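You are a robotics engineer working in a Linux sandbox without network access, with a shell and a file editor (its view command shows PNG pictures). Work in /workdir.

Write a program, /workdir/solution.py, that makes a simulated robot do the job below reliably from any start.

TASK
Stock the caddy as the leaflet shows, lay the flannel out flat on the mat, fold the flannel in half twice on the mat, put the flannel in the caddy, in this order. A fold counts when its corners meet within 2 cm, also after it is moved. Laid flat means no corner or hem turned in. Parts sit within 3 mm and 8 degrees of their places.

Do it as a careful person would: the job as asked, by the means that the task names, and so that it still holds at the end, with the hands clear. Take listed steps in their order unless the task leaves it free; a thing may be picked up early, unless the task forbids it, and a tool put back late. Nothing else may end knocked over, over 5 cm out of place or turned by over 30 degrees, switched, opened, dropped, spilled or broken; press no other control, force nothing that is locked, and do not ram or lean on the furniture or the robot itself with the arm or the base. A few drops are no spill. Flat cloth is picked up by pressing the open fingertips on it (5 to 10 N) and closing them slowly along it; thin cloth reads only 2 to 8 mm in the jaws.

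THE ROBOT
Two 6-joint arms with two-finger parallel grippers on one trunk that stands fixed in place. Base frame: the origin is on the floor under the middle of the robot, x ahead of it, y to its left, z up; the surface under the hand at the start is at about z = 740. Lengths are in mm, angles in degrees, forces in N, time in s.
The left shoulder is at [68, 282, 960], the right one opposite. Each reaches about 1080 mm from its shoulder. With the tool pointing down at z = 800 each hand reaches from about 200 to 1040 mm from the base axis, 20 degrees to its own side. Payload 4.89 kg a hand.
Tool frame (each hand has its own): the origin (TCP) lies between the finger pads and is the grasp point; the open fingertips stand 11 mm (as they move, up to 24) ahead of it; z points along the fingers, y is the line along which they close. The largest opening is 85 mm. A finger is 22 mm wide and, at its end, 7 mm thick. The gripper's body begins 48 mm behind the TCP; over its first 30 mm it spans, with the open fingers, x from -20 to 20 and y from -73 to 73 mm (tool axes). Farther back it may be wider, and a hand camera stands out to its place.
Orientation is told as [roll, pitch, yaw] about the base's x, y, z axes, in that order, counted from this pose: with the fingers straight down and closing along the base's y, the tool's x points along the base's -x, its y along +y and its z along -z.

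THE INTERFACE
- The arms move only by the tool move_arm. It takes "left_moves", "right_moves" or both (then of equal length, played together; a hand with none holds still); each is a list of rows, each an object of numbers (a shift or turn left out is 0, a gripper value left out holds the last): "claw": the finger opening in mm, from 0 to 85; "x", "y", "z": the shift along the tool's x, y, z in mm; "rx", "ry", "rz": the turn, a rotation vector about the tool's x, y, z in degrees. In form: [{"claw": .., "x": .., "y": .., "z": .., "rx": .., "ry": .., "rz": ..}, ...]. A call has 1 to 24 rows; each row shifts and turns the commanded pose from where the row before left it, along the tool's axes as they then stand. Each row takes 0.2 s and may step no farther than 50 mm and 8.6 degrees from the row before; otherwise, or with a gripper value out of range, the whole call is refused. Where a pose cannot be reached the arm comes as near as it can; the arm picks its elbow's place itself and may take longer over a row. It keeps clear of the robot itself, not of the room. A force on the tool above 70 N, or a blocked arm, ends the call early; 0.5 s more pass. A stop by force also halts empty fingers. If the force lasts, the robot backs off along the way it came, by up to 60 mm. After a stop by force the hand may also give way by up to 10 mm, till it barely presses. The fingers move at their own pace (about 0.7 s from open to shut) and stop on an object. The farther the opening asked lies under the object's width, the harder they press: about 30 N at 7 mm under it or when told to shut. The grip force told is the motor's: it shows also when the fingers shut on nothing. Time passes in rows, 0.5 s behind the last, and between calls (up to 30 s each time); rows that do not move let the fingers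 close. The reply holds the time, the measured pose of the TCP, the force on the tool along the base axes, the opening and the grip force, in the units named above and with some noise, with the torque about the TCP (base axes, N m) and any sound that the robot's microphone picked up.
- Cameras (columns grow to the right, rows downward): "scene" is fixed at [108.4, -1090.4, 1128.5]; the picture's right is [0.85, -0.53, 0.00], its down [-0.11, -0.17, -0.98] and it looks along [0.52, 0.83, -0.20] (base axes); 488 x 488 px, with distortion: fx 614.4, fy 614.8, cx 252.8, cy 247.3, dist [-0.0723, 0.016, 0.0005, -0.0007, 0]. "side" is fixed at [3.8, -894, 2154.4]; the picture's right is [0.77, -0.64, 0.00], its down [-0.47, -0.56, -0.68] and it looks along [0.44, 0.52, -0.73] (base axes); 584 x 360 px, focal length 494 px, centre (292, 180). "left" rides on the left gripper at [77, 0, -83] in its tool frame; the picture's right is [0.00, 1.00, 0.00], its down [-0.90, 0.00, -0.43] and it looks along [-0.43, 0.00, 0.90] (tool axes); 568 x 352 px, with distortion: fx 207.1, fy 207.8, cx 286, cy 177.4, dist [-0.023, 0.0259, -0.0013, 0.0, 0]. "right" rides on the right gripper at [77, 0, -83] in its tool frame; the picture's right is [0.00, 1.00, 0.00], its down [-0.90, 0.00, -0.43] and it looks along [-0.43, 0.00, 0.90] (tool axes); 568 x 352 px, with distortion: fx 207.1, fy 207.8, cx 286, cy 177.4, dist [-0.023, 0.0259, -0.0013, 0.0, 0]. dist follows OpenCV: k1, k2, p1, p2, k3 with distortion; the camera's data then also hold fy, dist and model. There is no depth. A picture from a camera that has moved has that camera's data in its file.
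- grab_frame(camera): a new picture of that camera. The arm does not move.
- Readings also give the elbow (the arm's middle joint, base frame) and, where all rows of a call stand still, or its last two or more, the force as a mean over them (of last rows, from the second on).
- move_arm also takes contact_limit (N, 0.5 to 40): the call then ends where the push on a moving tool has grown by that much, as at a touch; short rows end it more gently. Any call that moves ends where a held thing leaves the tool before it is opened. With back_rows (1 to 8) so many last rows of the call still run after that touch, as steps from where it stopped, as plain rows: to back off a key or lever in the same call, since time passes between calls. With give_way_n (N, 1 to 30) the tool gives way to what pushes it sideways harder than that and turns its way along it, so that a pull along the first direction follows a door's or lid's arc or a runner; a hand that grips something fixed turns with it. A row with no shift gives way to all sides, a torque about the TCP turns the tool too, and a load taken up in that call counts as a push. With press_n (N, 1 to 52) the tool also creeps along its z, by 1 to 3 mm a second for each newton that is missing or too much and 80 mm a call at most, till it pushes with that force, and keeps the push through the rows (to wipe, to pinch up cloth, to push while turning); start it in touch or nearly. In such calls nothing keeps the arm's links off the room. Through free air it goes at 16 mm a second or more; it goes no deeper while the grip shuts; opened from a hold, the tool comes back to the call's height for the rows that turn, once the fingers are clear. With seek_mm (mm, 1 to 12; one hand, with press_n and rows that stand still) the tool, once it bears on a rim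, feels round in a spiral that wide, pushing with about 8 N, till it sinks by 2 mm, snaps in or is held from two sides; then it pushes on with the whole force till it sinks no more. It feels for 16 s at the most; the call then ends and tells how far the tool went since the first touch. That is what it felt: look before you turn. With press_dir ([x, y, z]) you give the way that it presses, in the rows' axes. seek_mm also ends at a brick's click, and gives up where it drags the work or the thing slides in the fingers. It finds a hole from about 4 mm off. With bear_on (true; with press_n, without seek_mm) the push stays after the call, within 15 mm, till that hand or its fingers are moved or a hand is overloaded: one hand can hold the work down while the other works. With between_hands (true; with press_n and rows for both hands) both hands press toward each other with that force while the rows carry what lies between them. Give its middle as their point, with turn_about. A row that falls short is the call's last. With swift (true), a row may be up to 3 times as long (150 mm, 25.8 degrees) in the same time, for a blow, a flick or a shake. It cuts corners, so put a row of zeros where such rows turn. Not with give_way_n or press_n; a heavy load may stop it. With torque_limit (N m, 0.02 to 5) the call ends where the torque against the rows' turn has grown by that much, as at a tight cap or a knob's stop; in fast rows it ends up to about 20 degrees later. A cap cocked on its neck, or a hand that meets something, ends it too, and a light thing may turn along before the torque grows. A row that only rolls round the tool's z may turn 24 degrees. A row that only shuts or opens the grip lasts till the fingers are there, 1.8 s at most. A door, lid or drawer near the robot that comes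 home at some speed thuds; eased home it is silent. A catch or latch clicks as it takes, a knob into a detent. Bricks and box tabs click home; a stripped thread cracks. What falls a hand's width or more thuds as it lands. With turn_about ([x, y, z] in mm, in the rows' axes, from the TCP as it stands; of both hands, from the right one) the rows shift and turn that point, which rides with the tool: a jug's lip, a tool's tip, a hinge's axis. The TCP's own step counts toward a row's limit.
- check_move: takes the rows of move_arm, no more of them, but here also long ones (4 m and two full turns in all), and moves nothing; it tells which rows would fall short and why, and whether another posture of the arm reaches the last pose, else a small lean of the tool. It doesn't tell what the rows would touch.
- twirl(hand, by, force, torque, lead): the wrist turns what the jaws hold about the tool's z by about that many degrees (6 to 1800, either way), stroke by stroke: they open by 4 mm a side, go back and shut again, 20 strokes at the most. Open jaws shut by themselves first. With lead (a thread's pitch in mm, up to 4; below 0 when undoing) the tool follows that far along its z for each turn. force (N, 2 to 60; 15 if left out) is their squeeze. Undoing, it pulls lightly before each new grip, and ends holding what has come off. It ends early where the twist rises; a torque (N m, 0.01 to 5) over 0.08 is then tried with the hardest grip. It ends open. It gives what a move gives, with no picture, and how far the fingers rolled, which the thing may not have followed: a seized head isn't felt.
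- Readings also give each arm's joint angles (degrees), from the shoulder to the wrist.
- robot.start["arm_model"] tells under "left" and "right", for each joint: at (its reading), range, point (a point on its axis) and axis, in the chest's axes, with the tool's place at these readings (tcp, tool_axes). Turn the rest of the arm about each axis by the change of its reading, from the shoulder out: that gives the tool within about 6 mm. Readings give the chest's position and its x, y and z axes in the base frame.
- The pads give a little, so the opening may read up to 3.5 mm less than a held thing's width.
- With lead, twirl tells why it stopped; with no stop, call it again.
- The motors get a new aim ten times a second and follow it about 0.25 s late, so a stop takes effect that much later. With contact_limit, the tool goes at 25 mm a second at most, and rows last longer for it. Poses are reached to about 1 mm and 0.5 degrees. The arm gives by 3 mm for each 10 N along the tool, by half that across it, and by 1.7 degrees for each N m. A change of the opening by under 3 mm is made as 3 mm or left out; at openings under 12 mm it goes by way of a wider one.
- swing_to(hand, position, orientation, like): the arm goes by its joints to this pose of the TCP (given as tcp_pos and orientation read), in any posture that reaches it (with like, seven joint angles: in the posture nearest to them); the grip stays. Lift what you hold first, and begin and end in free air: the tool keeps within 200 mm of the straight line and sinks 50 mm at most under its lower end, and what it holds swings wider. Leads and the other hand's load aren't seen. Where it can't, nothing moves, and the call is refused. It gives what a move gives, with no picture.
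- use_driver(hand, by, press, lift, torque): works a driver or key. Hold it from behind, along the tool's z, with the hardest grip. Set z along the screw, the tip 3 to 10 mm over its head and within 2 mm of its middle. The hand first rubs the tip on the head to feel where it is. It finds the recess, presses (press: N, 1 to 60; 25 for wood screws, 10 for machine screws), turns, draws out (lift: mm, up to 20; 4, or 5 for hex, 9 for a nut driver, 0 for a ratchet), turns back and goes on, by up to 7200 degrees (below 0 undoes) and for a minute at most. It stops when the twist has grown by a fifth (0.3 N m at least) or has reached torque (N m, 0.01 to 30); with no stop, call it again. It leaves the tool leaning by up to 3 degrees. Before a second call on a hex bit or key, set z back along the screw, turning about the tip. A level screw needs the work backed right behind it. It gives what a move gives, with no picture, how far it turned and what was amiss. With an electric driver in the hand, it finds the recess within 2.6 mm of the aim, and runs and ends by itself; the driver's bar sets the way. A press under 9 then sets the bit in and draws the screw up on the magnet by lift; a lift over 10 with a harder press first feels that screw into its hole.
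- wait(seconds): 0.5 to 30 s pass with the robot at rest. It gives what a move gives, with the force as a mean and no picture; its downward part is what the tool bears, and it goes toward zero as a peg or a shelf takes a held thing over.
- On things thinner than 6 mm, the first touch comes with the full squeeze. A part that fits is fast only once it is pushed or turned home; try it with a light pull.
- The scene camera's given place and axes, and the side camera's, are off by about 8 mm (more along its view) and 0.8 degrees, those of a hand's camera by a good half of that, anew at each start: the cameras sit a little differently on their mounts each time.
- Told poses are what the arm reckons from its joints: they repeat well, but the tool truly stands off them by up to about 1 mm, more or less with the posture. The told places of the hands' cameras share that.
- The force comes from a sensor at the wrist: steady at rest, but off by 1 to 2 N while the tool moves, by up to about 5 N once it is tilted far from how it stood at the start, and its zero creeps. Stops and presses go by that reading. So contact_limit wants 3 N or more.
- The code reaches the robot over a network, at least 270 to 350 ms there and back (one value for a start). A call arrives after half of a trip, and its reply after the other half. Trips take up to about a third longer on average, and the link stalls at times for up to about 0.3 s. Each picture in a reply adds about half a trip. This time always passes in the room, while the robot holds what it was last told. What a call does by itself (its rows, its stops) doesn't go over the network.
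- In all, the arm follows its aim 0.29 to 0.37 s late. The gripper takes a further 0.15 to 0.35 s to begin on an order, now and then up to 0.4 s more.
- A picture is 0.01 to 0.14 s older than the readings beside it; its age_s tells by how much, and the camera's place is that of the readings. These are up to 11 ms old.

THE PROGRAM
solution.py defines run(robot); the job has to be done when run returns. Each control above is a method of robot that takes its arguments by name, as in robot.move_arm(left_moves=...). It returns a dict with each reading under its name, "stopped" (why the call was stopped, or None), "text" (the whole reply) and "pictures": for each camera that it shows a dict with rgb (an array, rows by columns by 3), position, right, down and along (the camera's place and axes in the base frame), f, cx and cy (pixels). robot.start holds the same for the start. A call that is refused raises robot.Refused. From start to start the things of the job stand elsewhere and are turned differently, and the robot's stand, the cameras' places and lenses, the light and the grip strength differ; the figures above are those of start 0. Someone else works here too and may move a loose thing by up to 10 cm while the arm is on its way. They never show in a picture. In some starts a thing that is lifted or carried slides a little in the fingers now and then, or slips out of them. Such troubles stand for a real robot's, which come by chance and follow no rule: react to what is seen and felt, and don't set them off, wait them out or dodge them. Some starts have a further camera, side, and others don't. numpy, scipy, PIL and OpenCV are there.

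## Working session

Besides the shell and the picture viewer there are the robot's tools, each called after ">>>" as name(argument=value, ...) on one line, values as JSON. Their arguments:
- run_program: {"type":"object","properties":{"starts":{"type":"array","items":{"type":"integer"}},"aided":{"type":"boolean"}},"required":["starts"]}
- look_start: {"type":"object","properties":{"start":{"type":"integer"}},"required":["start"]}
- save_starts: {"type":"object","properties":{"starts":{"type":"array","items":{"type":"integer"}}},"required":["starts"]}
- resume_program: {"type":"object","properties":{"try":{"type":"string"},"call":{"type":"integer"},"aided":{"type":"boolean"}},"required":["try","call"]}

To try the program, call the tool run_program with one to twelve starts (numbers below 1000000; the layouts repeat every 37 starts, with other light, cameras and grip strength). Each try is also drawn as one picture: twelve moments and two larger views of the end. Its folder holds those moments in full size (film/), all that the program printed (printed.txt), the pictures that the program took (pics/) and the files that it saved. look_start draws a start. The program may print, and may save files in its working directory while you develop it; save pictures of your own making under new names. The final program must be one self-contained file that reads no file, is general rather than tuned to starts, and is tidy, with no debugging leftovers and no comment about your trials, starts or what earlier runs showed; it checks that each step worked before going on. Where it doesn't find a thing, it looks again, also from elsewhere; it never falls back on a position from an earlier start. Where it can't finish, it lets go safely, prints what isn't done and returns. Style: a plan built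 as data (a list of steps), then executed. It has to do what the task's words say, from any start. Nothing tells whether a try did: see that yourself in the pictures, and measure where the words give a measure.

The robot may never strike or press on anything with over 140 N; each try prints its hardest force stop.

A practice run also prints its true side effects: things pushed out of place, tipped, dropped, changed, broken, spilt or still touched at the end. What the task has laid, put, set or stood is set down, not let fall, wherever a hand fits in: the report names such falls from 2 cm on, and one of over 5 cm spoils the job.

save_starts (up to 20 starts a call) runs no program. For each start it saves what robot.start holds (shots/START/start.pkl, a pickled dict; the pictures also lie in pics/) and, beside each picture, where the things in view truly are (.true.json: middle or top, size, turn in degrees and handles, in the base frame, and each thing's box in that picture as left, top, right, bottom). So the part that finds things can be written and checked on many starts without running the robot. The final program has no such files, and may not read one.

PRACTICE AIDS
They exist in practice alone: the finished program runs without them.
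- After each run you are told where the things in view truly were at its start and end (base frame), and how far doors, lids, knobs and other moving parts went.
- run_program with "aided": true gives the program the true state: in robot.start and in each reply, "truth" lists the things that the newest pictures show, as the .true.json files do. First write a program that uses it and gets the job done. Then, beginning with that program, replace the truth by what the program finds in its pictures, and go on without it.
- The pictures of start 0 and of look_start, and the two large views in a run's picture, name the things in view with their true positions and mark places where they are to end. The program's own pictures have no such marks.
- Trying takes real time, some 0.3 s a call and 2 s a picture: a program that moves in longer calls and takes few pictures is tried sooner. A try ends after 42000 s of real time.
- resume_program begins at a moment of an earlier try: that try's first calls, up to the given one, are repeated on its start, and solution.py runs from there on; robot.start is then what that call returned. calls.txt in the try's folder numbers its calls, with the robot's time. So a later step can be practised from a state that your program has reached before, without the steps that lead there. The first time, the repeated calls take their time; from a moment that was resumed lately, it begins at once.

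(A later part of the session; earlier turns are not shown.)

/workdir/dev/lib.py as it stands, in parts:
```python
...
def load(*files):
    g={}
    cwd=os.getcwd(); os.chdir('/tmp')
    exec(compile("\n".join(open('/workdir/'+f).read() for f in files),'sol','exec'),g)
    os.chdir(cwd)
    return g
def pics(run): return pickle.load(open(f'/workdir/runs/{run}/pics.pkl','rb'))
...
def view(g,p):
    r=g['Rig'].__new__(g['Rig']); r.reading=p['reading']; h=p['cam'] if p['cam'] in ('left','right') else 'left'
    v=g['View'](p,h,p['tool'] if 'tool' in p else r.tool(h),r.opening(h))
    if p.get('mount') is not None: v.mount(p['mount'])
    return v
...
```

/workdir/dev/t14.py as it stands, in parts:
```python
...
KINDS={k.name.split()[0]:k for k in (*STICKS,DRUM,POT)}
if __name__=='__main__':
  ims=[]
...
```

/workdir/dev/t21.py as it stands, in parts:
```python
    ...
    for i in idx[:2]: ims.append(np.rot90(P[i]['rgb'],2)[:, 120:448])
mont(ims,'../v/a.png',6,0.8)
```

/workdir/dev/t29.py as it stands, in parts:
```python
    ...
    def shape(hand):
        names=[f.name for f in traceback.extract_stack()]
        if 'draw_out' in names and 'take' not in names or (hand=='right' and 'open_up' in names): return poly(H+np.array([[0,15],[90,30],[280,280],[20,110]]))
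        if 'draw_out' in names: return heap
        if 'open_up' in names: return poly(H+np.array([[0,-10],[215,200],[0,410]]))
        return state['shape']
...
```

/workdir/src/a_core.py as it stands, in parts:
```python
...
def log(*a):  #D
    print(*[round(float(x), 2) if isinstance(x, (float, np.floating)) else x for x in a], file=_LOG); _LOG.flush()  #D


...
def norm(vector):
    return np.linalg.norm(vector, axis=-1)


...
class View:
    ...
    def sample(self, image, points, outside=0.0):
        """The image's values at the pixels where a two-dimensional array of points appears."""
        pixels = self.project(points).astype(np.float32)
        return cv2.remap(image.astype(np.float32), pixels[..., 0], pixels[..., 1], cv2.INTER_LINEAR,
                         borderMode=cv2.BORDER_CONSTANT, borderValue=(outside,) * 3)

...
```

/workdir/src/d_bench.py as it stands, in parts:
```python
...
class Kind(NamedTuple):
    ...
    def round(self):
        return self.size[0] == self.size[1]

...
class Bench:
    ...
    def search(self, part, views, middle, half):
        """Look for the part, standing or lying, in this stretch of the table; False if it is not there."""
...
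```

View /workdir/v/a.png

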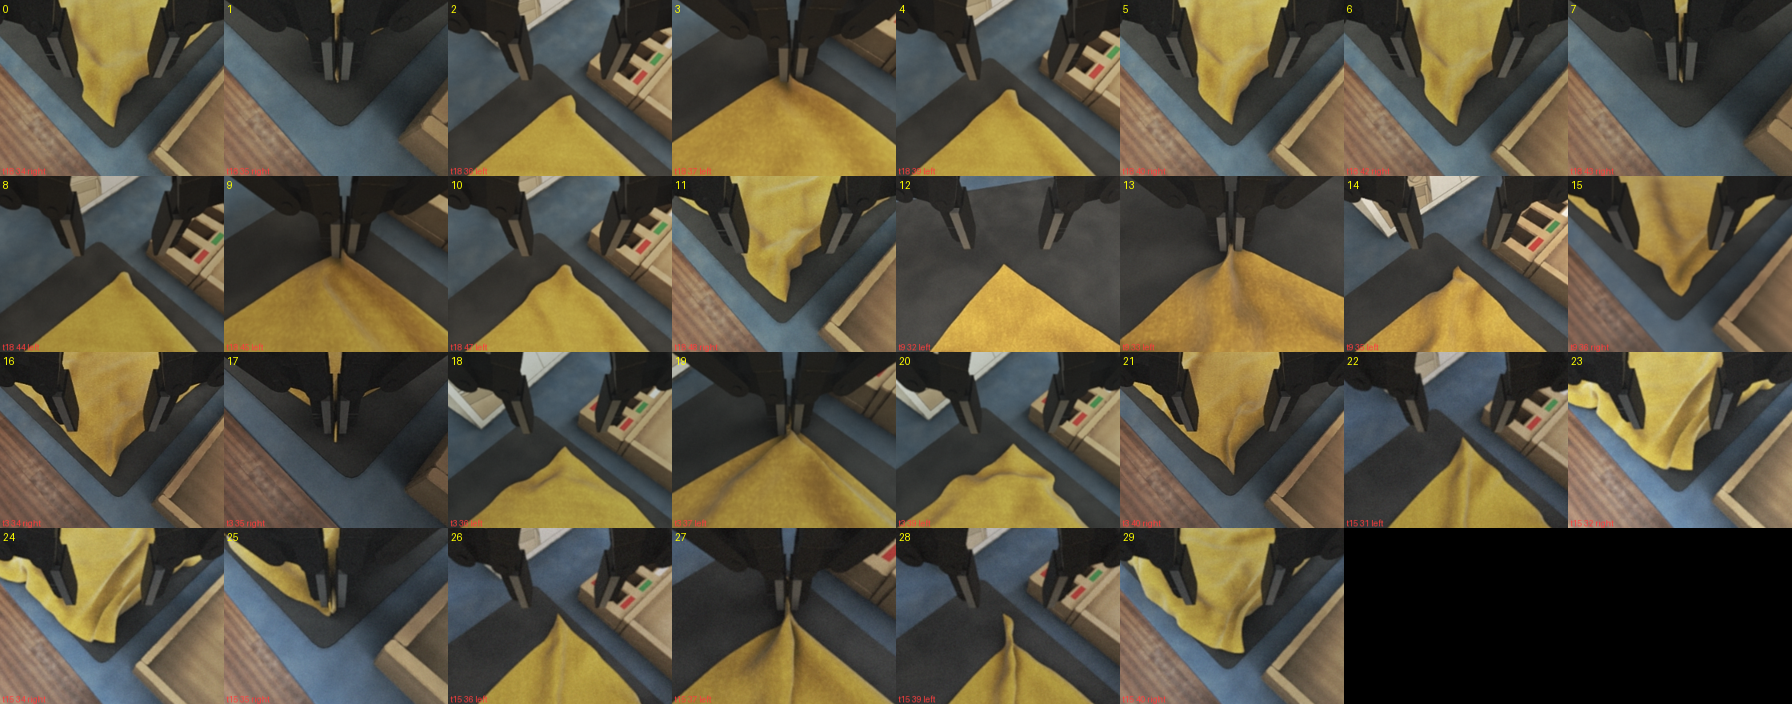

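```bash
cd /workdir/dev && cat > chain.py <<'EOF'
import numpy as np
# batch 2D chain: rows (B,R,2) mm; returns positions over time
def sim(rows, start, tau, drag, T=None, N=15, L=290., mu=0.8, dt=0.002, kb=0.02):
    rows=np.asarray(rows,float); B,R,_=rows.shape
    aims=np.concatenate([np.zeros((B,1,2)),np.cumsum(rows,1)],1)+np.asarray(start,float).reshape(-1,1,2)
    T=T or R*0.2+0.8; l=L/N
    x=aims[:,:1]+np.stack([np.zeros(N+1),-l*np.arange(N+1)],1)[None]; v=np.zeros_like(x)
    h1=aims[:,0].copy(); h2=h1.copy(); out=[]; tau=np.reshape(tau,(-1,1)); drag=np.reshape(drag,(-1,1,1))
    w=np.ones(N+1); w[0]=0
    for k in range(int(T/dt)):
        t=np.floor(k*dt/0.1)*0.1/0.2; i=min(int(t),R-1); f=min(t-i,1)
        a=aims[:,i]*(1-f)+aims[:,i+1]*f
        h1+=(a-h1)*dt/tau; h2+=(h1-h2)*dt/tau
        tg=np.gradient(x,axis=1); tg/=np.linalg.norm(tg,axis=-1,keepdims=True); n=tg[...,::-1]*[1,-1]
        vn=(v*n).sum(-1,keepdims=True)
        v=v+dt*(np.array([0,-9810.])-drag*1e-3*np.abs(vn)*vn*n-0.3*v)
        lap=x[:,:-2]-2*x[:,1:-1]+x[:,2:]; F=np.zeros_like(x); F[:,:-2]-=lap; F[:,1:-1]+=2*lap; F[:,2:]-=lap
        v+=dt*F*9810*22**3/l**4
        p=x+dt*v; p[:,0]=h2
        for it in range(8):
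            for s in (0,1):
                d=p[:,s+1::2]-p[:,s:-1:2]; ln=np.linalg.norm(d,axis=-1,keepdims=True); c=d*(1-l/ln)
                wa=w[s:-1:2,None]; wb=w[s+1::2,None]
                p[:,s:-1:2]+=c*wa/(wa+wb); p[:,s+1::2]-=c*wb/(wa+wb)
        pen=np.maximum(-p[...,1],0); p[...,1]+=pen
        dx=p[...,0]-x[...,0]; p[...,0]-=np.sign(dx)*np.minimum(np.abs(dx),mu*pen)
        v=(p-x)/dt; x=p
        if k%10==0: out.append(x.copy())
    return np.array(out)
if __name__=='__main__':
    import cv2
    pats={'alt150':[75]+[-150,150]*5+[-75],'alt100':[50]+[-100,100]*5+[-50],'p3':[75,-150,75]*4,'p4':[75,0,-150,0,150,0,-150,0,75,0,0,0],'p4b':[50,0,-100,0,100,0,-100,0,100,0,-50,0]}
    ims=[]
    for tau,drag in ((0.1,0),(0.1,3.6),(0.05,0),(0.05,3.6)):
        o=sim([[(a,0) for a in p] for p in pats.values()],(0,340),tau,drag); row=[]
        for b,name in enumerate(pats):
            im=np.full((240,330,3),255,np.uint8)
            for x in o[::3,b]: cv2.polylines(im,[np.int32(np.c_[165+x[:,0]/2,230-x[:,1]/2])],False,(200,80,0),1)
            acc=np.linalg.norm(np.diff(o[:,b,-2],2,axis=0)/0.02**2+[0,9810],axis=1)/9810
            cv2.putText(im,f"{name} t{tau} d{drag} g{np.percentile(acc,97):.1f}",(3,12),0,0.4,(0,0,0),1); row.append(im)
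        ims.append(np.hstack(row))
    cv2.imwrite('../v/a.png',np.vstack(ims))
EOF
time python chain.py
```

```text
real	0m2.515s
user	0m2.571s
sys	0m0.024s
```

View /workdir/v/a.png

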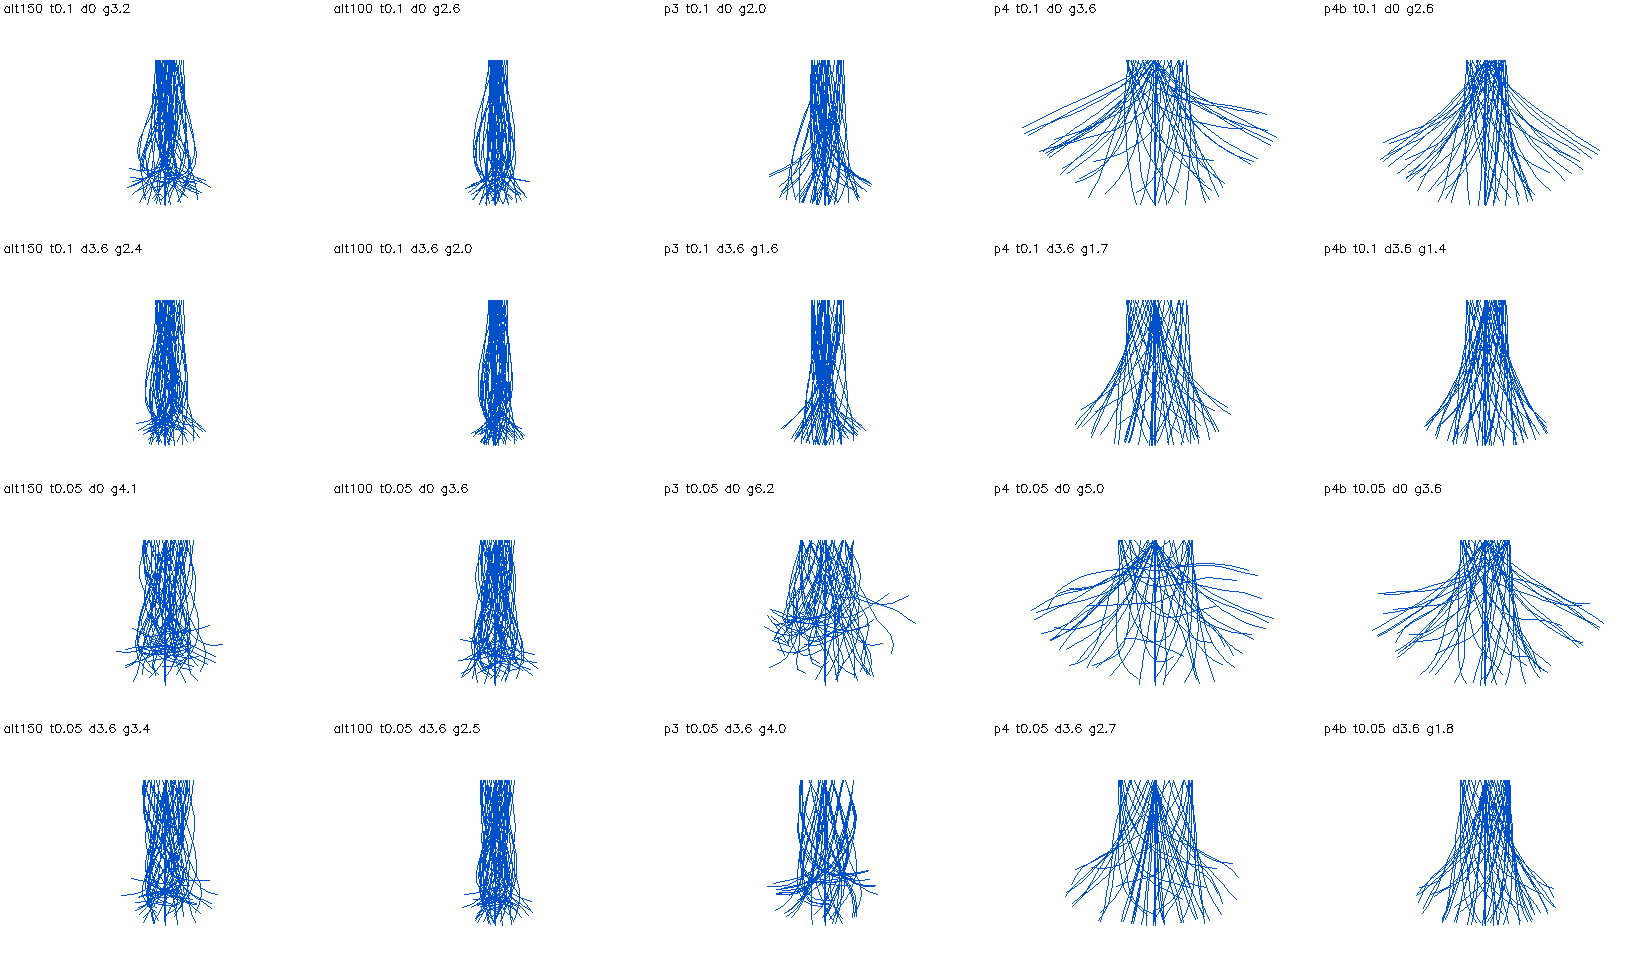

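```bash
cd /workdir/dev && cat > chain2.py <<'EOF'
from chain import *
import cv2,sys
rng=np.random.default_rng(0); AM=float(sys.argv[1])
M=[(0.1,0),(0.1,3.6),(0.06,0),(0.06,3.6),(0.13,1)]
mean=np.array([[0,330],[-60,330],[-60,330],[70,330],[AM,330],[AM,300],[AM-30,200],[AM-80,110],[50,50],[20,20]],float); sd=np.full_like(mean,35.)
def rowsof(W):
    W=W.copy(); W[...,0]=np.clip(W[...,0],-110,AM); W[...,1]=np.clip(W[...,1],12,340); W[:,0,1]=np.clip(W[:,0,1],320,340)
    for k in range(1,W.shape[1]):
        d=W[:,k]-W[:,k-1]; n=np.linalg.norm(d,axis=1,keepdims=True); W[:,k]=W[:,k-1]+d*np.minimum(1,140/np.maximum(n,1))
    W=np.concatenate([W,np.tile([[[0,8]]],(len(W),1,1))],1); return W
def cost(W):
    B=len(W); o=sim(np.tile(np.diff(W,axis=1),(len(M),1,1)),np.tile(W[:,0],(len(M),1)),np.repeat([m[0] for m in M],B),np.repeat([m[1] for m in M],B),dt=0.004,T=2.6)
    tip=o[:,:,-1]; low=o[...,3:,1].min(-1)<1; first=low.argmax(0); i=np.arange(len(first))
    c=np.abs(290-tip[-1,:,0])*3
    seg=o[first,i,-1]-o[first,i,-4]; ang=np.degrees(np.arctan2(-seg[:,1],seg[:,0]))
    c+=np.maximum(ang-30,0)*1.0+np.maximum(330-tip[first,i,0],0)*0.5+np.maximum(tip[first,i,0]-tip[first-1,i,0],0)*2
    c+=np.maximum(np.linalg.norm(W[:,-1]-W[:,-2],axis=1)-45,0)[None].repeat(len(M),0).ravel()*3
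    return c.reshape(len(M),B),o
for it in range(14):
    W=rowsof(mean+sd*rng.standard_normal((120,)+mean.shape)); c,_=cost(W); s=c.mean(0)+0.5*c.max(0); e=np.argsort(s)[:14]
    mean=W[e,:-1].mean(0); sd=0.6*sd+0.5*W[e,:-1].std(0)
W=rowsof(mean[None]); c,o=cost(W); print(W[0].round().astype(int).tolist(),c.round().ravel(),o[-1,:,-1,0].round())
row=[]
for b in range(len(M)):
    im=np.full((200,360,3),255,np.uint8)
    for k,x in enumerate(o[::2,b]): cv2.polylines(im,[np.int32(np.c_[110+x[:,0]/2,190-x[:,1]/2])],False,(255-7*k,80,7*k),1)
    row.append(im)
cv2.imwrite(f'../v/f{int(AM)}.png',np.hstack(row))
EOF
(python chain2.py 140 & python chain2.py 210; wait); python -c "
import cv2,numpy as np
cv2.imwrite('../v/a.png',np.vstack([cv2.imread('../v/f140.png'),cv2.imread('../v/f210.png')]))"
```

```text
[[115, 330], [-4, 324], [-107, 308], [19, 321], [138, 288], [139, 338], [128, 209], [130, 78], [88, 34], [6, 23], [0, 8]] [  4. 115.   3.  39.  28.] [291. 274. 291. 291. 293.]
[[150, 330], [74, 328], [-54, 316], [46, 320], [170, 284], [208, 330], [163, 282], [186, 151], [124, 49], [10, 31], [0, 8]] [ 5. 11.  3.  3. 11.] [292. 291. 291. 291. 293.]
```

View /workdir/v/a.png

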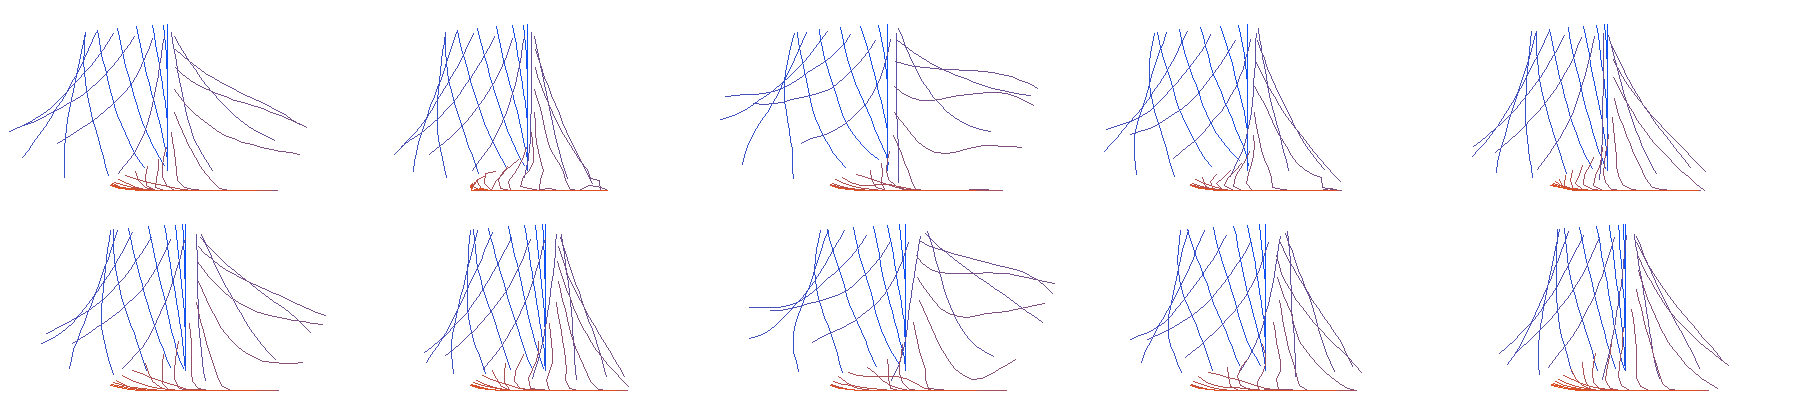

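```bash
cd /workdir/dev && cat mock.py t30.py lib.py; grep -n "call\|^ *5[0-3] " ../runs/007_start1/calls.txt | head; sed -n 48,54p ../runs/007_start1/calls.txt | cut -c1-200
```

```text
# kinematic dry run of the cloth motions
from lib import *
import numpy as np, traceback
g=load('src/a_core.py','src/b_fit.py','src/d_bench.py','src/c_see.py','src/e_stock.py','src/f_fold.py'); globals().update(g)
g['log']=lambda *a: None
def balls(hand,q,opening):
    p=Posture(hand,q); A=tool_axes(q); out=[]
    def seg(a,b,r,n=8): out.extend([(*x,r) for x in np.linspace(a,b,n)])
    normal=at_height(heading(p.azimuth+90),0)*SIDE[hand]
    seg(shoulder(hand)-138*normal,p.elbow-138*normal,58,14); seg(p.elbow-138*normal,p.elbow,60,4); seg(p.elbow,p.forearm_end,45,14)
    seg(p.forearm_end+30*normal,p.inner_wrist,45,5); seg(p.inner_wrist,p.wrist,45,5); seg(p.wrist-30*A[:,2],q[:3]-100*A[:,2],44,6)
    seg(q[:3]+A@[84,-15,-90],q[:3]+A@[84,15,-90],26,2)
    for s in (1,-1): seg(q[:3]+A@[0,s*(opening/2+3),15],q[:3]+A@[0,s*(opening/4+32),-62],17,5)
    return np.array(out)
class MockRig(Rig):
    def __init__(s):
        s.q={'left':pose((695,324,985)),'right':pose((628,-202,984))}; s.o=dict(left=85.,right=85.); s.aim=dict(s.q); s.reading={'t':0}; s.stats={}
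    def pose(s,hand,tool=None): return s.q[hand]
    def opening(s,h): return max(s.o[h],2.5)
    def force(s,h): return np.zeros(3)
    def look(s,c): return None
    def send(s,rows,**o):
        where='<'.join(f.name for f in traceback.extract_stack()[::-1] if f.filename=='sol' and f.name not in('move','go','carry','follow','grip'))
        n=len(list(rows.values())[0]); assert n<=24
        for k in range(n):
            for h,R in rows.items():
                r=R[k]; d=np.array([r.get(a,0) for a in 'xyz']); w=np.array([r.get(a,0) for a in('rx','ry','rz')])
                assert norm(d)<=50 and norm(w)<=8.6,(where,d,w)
                A=tool_axes(s.q[h]); q=pose_of(frame(s.q[h][:3]+A@d,A@Rotation.from_rotvec(w,degrees=True).as_matrix()))
                q[5]+=360*np.round((s.q[h][5]-q[5])/360); s.q[h]=q; s.o[h]=r.get('claw',s.o[h])
            a,b=(balls(h,s.q[h],s.o[h]) for h in HANDS)
            gap=(norm(a[:,None,:3]-b[:,:3])-a[:,None,3]-b[:,3]).min()
            P=[Posture(h,s.q[h]) for h in HANDS]
            st=s.stats.setdefault(where,[1e9,1e9,0,1e9,0,0]); st[0]=min(st[0],gap); st[1]=min(st[1],*[p.spare for p in P]); st[2]=max(st[2],*[abs(p.roll) for p in P]); st[3]=min(st[3],*[p.regular for p in P]); st[4]=max(st[4],*[norm(s.q[h][3:5]) for h in HANDS]); st[5]+=1
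        s.reading['t']+=0.2*n+0.9
def poly(pts):
    pts=np.array(pts,float); return np.vstack([np.linspace(a,b,int(norm(a-b))) for a,b in zip(pts,np.roll(pts,-1,0))])
class B: pass
def bench(cx,cy):
    b=B(); b.caddy=np.array([cx,cy,0.]); b.mat=np.array([cx+20,cy+345,0.]); b.in_caddy=lambda s: at_height(placed(s,b.caddy),0); return b
def show(rig):
    for k,v in rig.stats.items():
        if v[0]<60 or v[1]<3 or v[2]>165 or v[3]<0.35 or '-v' in sys.argv: print('  ',k,'gap %d spare %d roll %d reg %.2f lean %d rows %d'%tuple(v))
from mock import *
names=['up']*14+['el']*4+['fore']*14+['w1']*5+['w2']*5+['body']*6+['cam']*2+['fing']*10
for cx,cy in ((763,-140),(763,-40),(763,60),(813,-140),(813,-40),(813,60)):
    rig=MockRig(); b=bench(cx,cy); F=Folder(rig,b); F.reversed['left']=180.
    for ahead,rise in((230,312),(134,312),(120,160)):
      out=[]
      for lr in (0,15,30,45):
        p=F.holding(RIGHT_HEM,274,ahead,rise,(lr,0))
        a,c=(balls(h,p[h],2) for h in HANDS); D=norm(a[:,None,:3]-c[:,:3])-a[:,None,3]-c[:,3]; i,j=np.unravel_index(D.argmin(),D.shape)
        out.append(f"{norm(p['right'][3:5]):.0f}:{D.min():.0f} {names[i]}-{names[j]}")
      print(cx,cy,ahead,'|'.join(out))
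import os,sys,pickle
sys.path.insert(0,'/workdir/dev')
from mont import mont
def load(*files):
    g={}
    cwd=os.getcwd(); os.chdir('/tmp')
    exec(compile("\n".join(open('/workdir/'+f).read() for f in files),'sol','exec'),g)
    os.chdir(cwd)
    return g
def pics(run): return pickle.load(open(f'/workdir/runs/{run}/pics.pkl','rb'))
def corners(p):
    import numpy as np
    return np.array([t for t in p['truth'] if t['name']=='flannel'][0]['own_corners'])
def view(g,p):
    r=g['Rig'].__new__(g['Rig']); r.reading=p['reading']; h=p['cam'] if p['cam'] in ('left','right') else 'left'
    v=g['View'](p,h,p['tool'] if 'tool' in p else r.tool(h),r.opening(h))
    if p.get('mount') is not None: v.mount(p['mount'])
    return v
def true(P):
    T={}
    for p in P:
        for t in p['truth'] or []: T.setdefault(t['name'],[]); (t not in T[t['name']]) and T[t['name']].append(t)
    return T
50:50 104.9 s grab_frame
51:51 105.4 s grab_frame
52:52 109.0 s move_arm
53:53 110.4 s move_arm
48 100.3 s grab_frame
49 104.6 s move_arm
50 104.9 s grab_frame
51 105.4 s grab_frame
52 109.0 s move_arm
53 110.4 s move_arm
54 113.9 s move_arm
```

```bash
cd /workdir/dev && cat > t31.py <<'EOF'
from lib import *
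import numpy as np,re
g=load('src/a_core.py','src/b_fit.py','src/d_bench.py','src/c_see.py'); globals().update(g)
for s in (0,1,3,5,6,8,9,13,14,15,18,24):
    r=f'019_start{s}'; P=pics(r); L=open(f'../runs/{r}/log.txt').read()
    cal=eval(re.search(r'calibration \S+ (\[.*\])',L).group(1)); m=np.array(cal[12:15])
    v=view(g,P[14]); xs=np.arange(480,1250,2.); pts=np.array([[[x,m[1]-215+0,740] for x in xs],[[x,m[1]+215,740] for x in xs]])
    t=v.sample(v.tones,pts); blue=(t[...,1]-t[...,0])>0.15
    ys=np.arange(m[1]+150,m[1]+520,2.); t=v.sample(v.tones,np.array([[[m[0]-100,y,740] for y in ys]])); b2=(t[0,:,1]-t[0,:,0])>0.15
    print(s,m.round(),'near edge - mat edge',xs[blue[1]].min()-(m[0]-188),'left',ys[b2].max()-m[1]-198)
EOF
python t31.py; sed -n 1,14p ../runs/007_start1/calls.txt | head -3; grep -c . ../runs/007_start1/calls.txt; cat exp5.py | head -40
```

```text
0 [783. 304.   0.] near edge - mat edge -23.029999999999973 left 302.0
1 [831. 304.  -0.] near edge - mat edge -21.460000000000036 left 298.0
3 [783. 205.  -0.] near edge - mat edge -21.16999999999996 left 296.0
5 [782. 305.  -0.] near edge - mat edge -19.960000000000036 left 278.0
6 [782. 353.  -0.] near edge - mat edge -22.389999999999986 left 274.0
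8 [832. 404.   0.] near edge - mat edge -18.299999999999955 left 274.0
9 [784. 206.  -0.] near edge - mat edge -19.75 left 286.0
13 [832. 255.  -0.] near edge - mat edge -20.279999999999973 left 276.00000000000006
14 [784. 403.  -0.] near edge - mat edge -19.769999999999982 left 274.0
15 [833. 404.  -0.] near edge - mat edge -22.74000000000001 left 302.00000000000006
18 [783. 255.   0.] near edge - mat edge -17.289999999999964 left 282.0
24 [833. 353.  -0.] near edge - mat edge 39.41999999999996 left 281.99999999999994
1 2.1 s move_arm
2 2.4 s grab_frame
3 5.6 s move_arm
55


def run(robot):
    rig, bench = Rig(robot), Bench()
    stocker, folder = Stocker(rig, bench), Folder(rig, bench)
    try:
        stocker.survey()
        folder.spread()
        folder.fold(90, 1, {"left": 0.0, "right": 0.0})
        folder.fold(0, 2, {"left": -90.0, "right": 90.0})
        folder.stow()
    except Mishap:
        import traceback
        log("MISHAP", " < ".join(f"{f.name}:{f.lineno}" for f in traceback.extract_tb(__import__("sys").exc_info()[2])))
        rig.look("scene")
    finally:
        pickle.dump(_PICS, open("pics.pkl", "wb"))
```

```bash
cd /workdir && for s in 14 24; do grep -n -B4 -A1 "force" runs/019_start$s/log.txt | cut -c1-330 | head -9; echo; done; grep STATE runs/019_start1/log.txt | cut -c1-1500; grep -n "pic" runs/007_start1/log.txt | tail -4 | cut -c1-200; sed -n 1,200p dev/exp6.py | head -40
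```

```text
120-   ASTRAY right [ 616.4  450.  1070.8   24.8   38.8   45. ] ['left hand out of reach, approached as far as the arm can: row 1 (row 1: the arm would meet the other arm; short by 12.0 mm and 2.0 degrees)', "left joints allow a turn about the tool's z of: [110.0, -230.0]", "right joints allow a turn about the tool's z of: [160.
121-SHORT None
122-MISHAP spread:1475 < lay_again:1453 < lay:1381 < follow:1360 < carry:1276 < go:1272
123-   t 187.2 w 33 n 18   L [797.7 284.  885.5   0.3  -0.2 -54.1] F[-0.6 -0.4 -0.8] o3.0 g9.1 R [635.7 326.4 880.6   9.3   6.2  30.3] F[ 0.   0.3 -1. ] o3.3 g21.5
124:   t 191.7 w 83 n 18  stopped in row 18 (right hand): the force on the tool passed its limit at 70 N (the readings are from after the stop); the commanded pose is now the m L [866.8 342.4 770.6  -0.5  -0.3  29.1] F[-9.3 -2.5  8.3] o3.0 g21.8 R [625.6 285.7 769.1   0.5   0.6  36.3] F[7.7 1.6 0.4] o2.2 g21.8
125-   t 194.3 w 47 n 1   L [866.1 342.2 771.7  -0.9  -0.5  29.1] F[-0.5  0.1 -0.3] o50.3 g0.0 R [627.  285.7 768.8   0.6   0.7  36.3] F[0.5 0.1 0. ] o50.3 g0.0

135-   t 221.4 w 17 n 1   L [848.3 193.6 797.6  -0.2   0.2 -71.9] F[ 0.1  0.1 -0.4] o49.9 g0.0
136-LOST
137-MISHAP spread:1475 < lay_again:1452 < take_hem:1318 < take:1313 < carry:1279
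138-   t 222.6 w 16 n 19   L [848.8 194.  824.9  -0.1   0.2 -71.9] F[ 0.5 -0.4  0. ] o49.9 g0.1 R [682.9 281.3 804.9   7.4   2.4  18.3] F[-0.1 -0.7 -0.1] o3.2 g3.8
139:   t 226.9 w 57 n 19  stopped in row 17 (right hand): the force on the tool passed its limit at 70 N (the readings are from after the stop); the commanded pose is now the m L [942.4 207.3 764.7  -0.3   0.1  16.8] F[-0.6  1.4 -2.8] o49.9 g0.2 R [688.  233.1 767.8   4.3   2.1  29.4] F[-4.8 -1.7  8.4] o3.2 g4.2
140-   t 229.3 w 29 n 1   L [939.7 201.8 783.2  -0.3   0.1  16.8] F[-0.2  0.1 -0.2] o49.9 g0.1 R [687.9 233.  768.3   4.4   2.1  29.3] F[-0.1 -1.1 -0.3] o50.6 g0.1

STATE {'mounts': {'left': [7.336094342105079, 2.5115261275753444, -0.7903383360728284, 0.4540182739110957, -0.3130675695806135, 0.4723462426814908], 'right': [-0.3511395895851785, 0.3775809682904762, 0.4218056319843477, -0.02153339046775369, -0.4815374804919695, 0.5265930372067051]}, 'mat': [831.4643269681391, 303.7782325728117, -0.13887292517053487], 'caddy': [812.0117360615187, -39.99613180845269, -0.11027581168863647], 'eyes': {'left': [[0.0008296244760468419, -0.9030600934165336, -0.42951342167824036, 76.75983019343646], [0.9999996550079038, 0.0007669483084581374, 0.00031902094750765886, -0.1907888964898632], [4.131950555810726e-05, -0.42951353816709126, 0.9030604181470278, -83.2423598040729], [0.0, 0.0, 0.0, 1.0]], 'right': [[0.0007114431306205482, -0.903055440956637, -0.4295234154353942, 76.80064725999398], [0.9999996962629912, 0.0007791952928285495, 1.812791920649537e-05, -0.3390950595107865], [0.0003183121073942752, -0.42952329787022026, 0.9030557210184169, -82.9564826143975], [0.0, 0.0, 0.0, 1.0]]}}
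59:   pic 20 scene [[832, 123, 1090], [851, 388, 1061], [848, 380, 771], [874, 110, 807]] 1104.0 0.1
61:   pic 21 left [[667, 132, 781], [675, 396, 745], [939, 440, 752], [945, 131, 746]] 781.0 0.9
62:   pic 22 right [[667, 132, 781], [675, 396, 745], [939, 440, 752], [945, 131, 746]] 781.0 0.9
67:   pic 23 left [[631, 133, 741], [650, 427, 769], [936, 442, 752], [943, 132, 746]] 769.0 0.98


def truth_of(rig, cam="left"):
    rig.look(cam)
    fl = [t for t in _PICS[-1]["truth"] if t["name"] == "flannel"]
    return np.array(fl[0]["own_corners"]) if fl else None


def named(cs):
    return [c[:2].astype(float) for c in (cs[np.argmin(cs @ [1, 1, 0])], cs[np.argmin(cs @ [1, -1, 0])], cs[np.argmax(cs @ [1, -1, 0])], cs[np.argmax(cs @ [1, 1, 0])])]


def run(robot):
    robot.start.update(robot.wait(seconds=0.5))
    try:
        job(Rig(robot))
    finally:
        pickle.dump(_PICS, open("pics.pkl", "wb"))


def trial(rig, name, p, along, inward, outer, inner, yaw0, force=7.0, steps=(), hand="left", hold=6):
    """outer, inner: pad faces, measured inward from the hem"""
    log("TRIAL", name, outer, inner, force)
    W = inner - outer
    yaw = yaw0 + wrap(bearing(along) - yaw0, 180)
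    def at(p, rise): return pose(at_height(p + (inner + outer) / 2 * inward, 745 + tip_ahead(W) + rise), yaw)
    rig.move({hand: [at_least(rig.aim[hand], 830), at(p, 60)]}, claw={hand: W})
    rig.grip({hand: [85]})
    o = lying_outline(rig.look(hand), at_height(p, 744), 90)
    near = o[(np.abs((o - p) @ along) < 8) & (norm(o - p) < 30)]
    p = p + np.median((near - p) @ inward) * inward
    rig.move({hand: [at(p, 45), at(p, 35), at(p, 25), at(p, 12), at(p, 4)]}, claw={hand: W})
    for w in steps:
        rig.grip({hand: [w + (W - w) * (w == steps[0])] * 3 + [w]} if w == steps[0] else {hand: [w, w]}, press_n=force)
        rig.look(hand)
    rig.grip({hand: [0, 0] if steps else [W, W, W, W / 2, 0, 0]}, press_n=force)
    rig.look(hand)
    q = rig.aim[hand]
    rig.move({hand: [shifted(q, 25 * UP), shifted(q, at_height(25 * inward, 50))]})
    log("HELD", name, rig.opening(hand))
```

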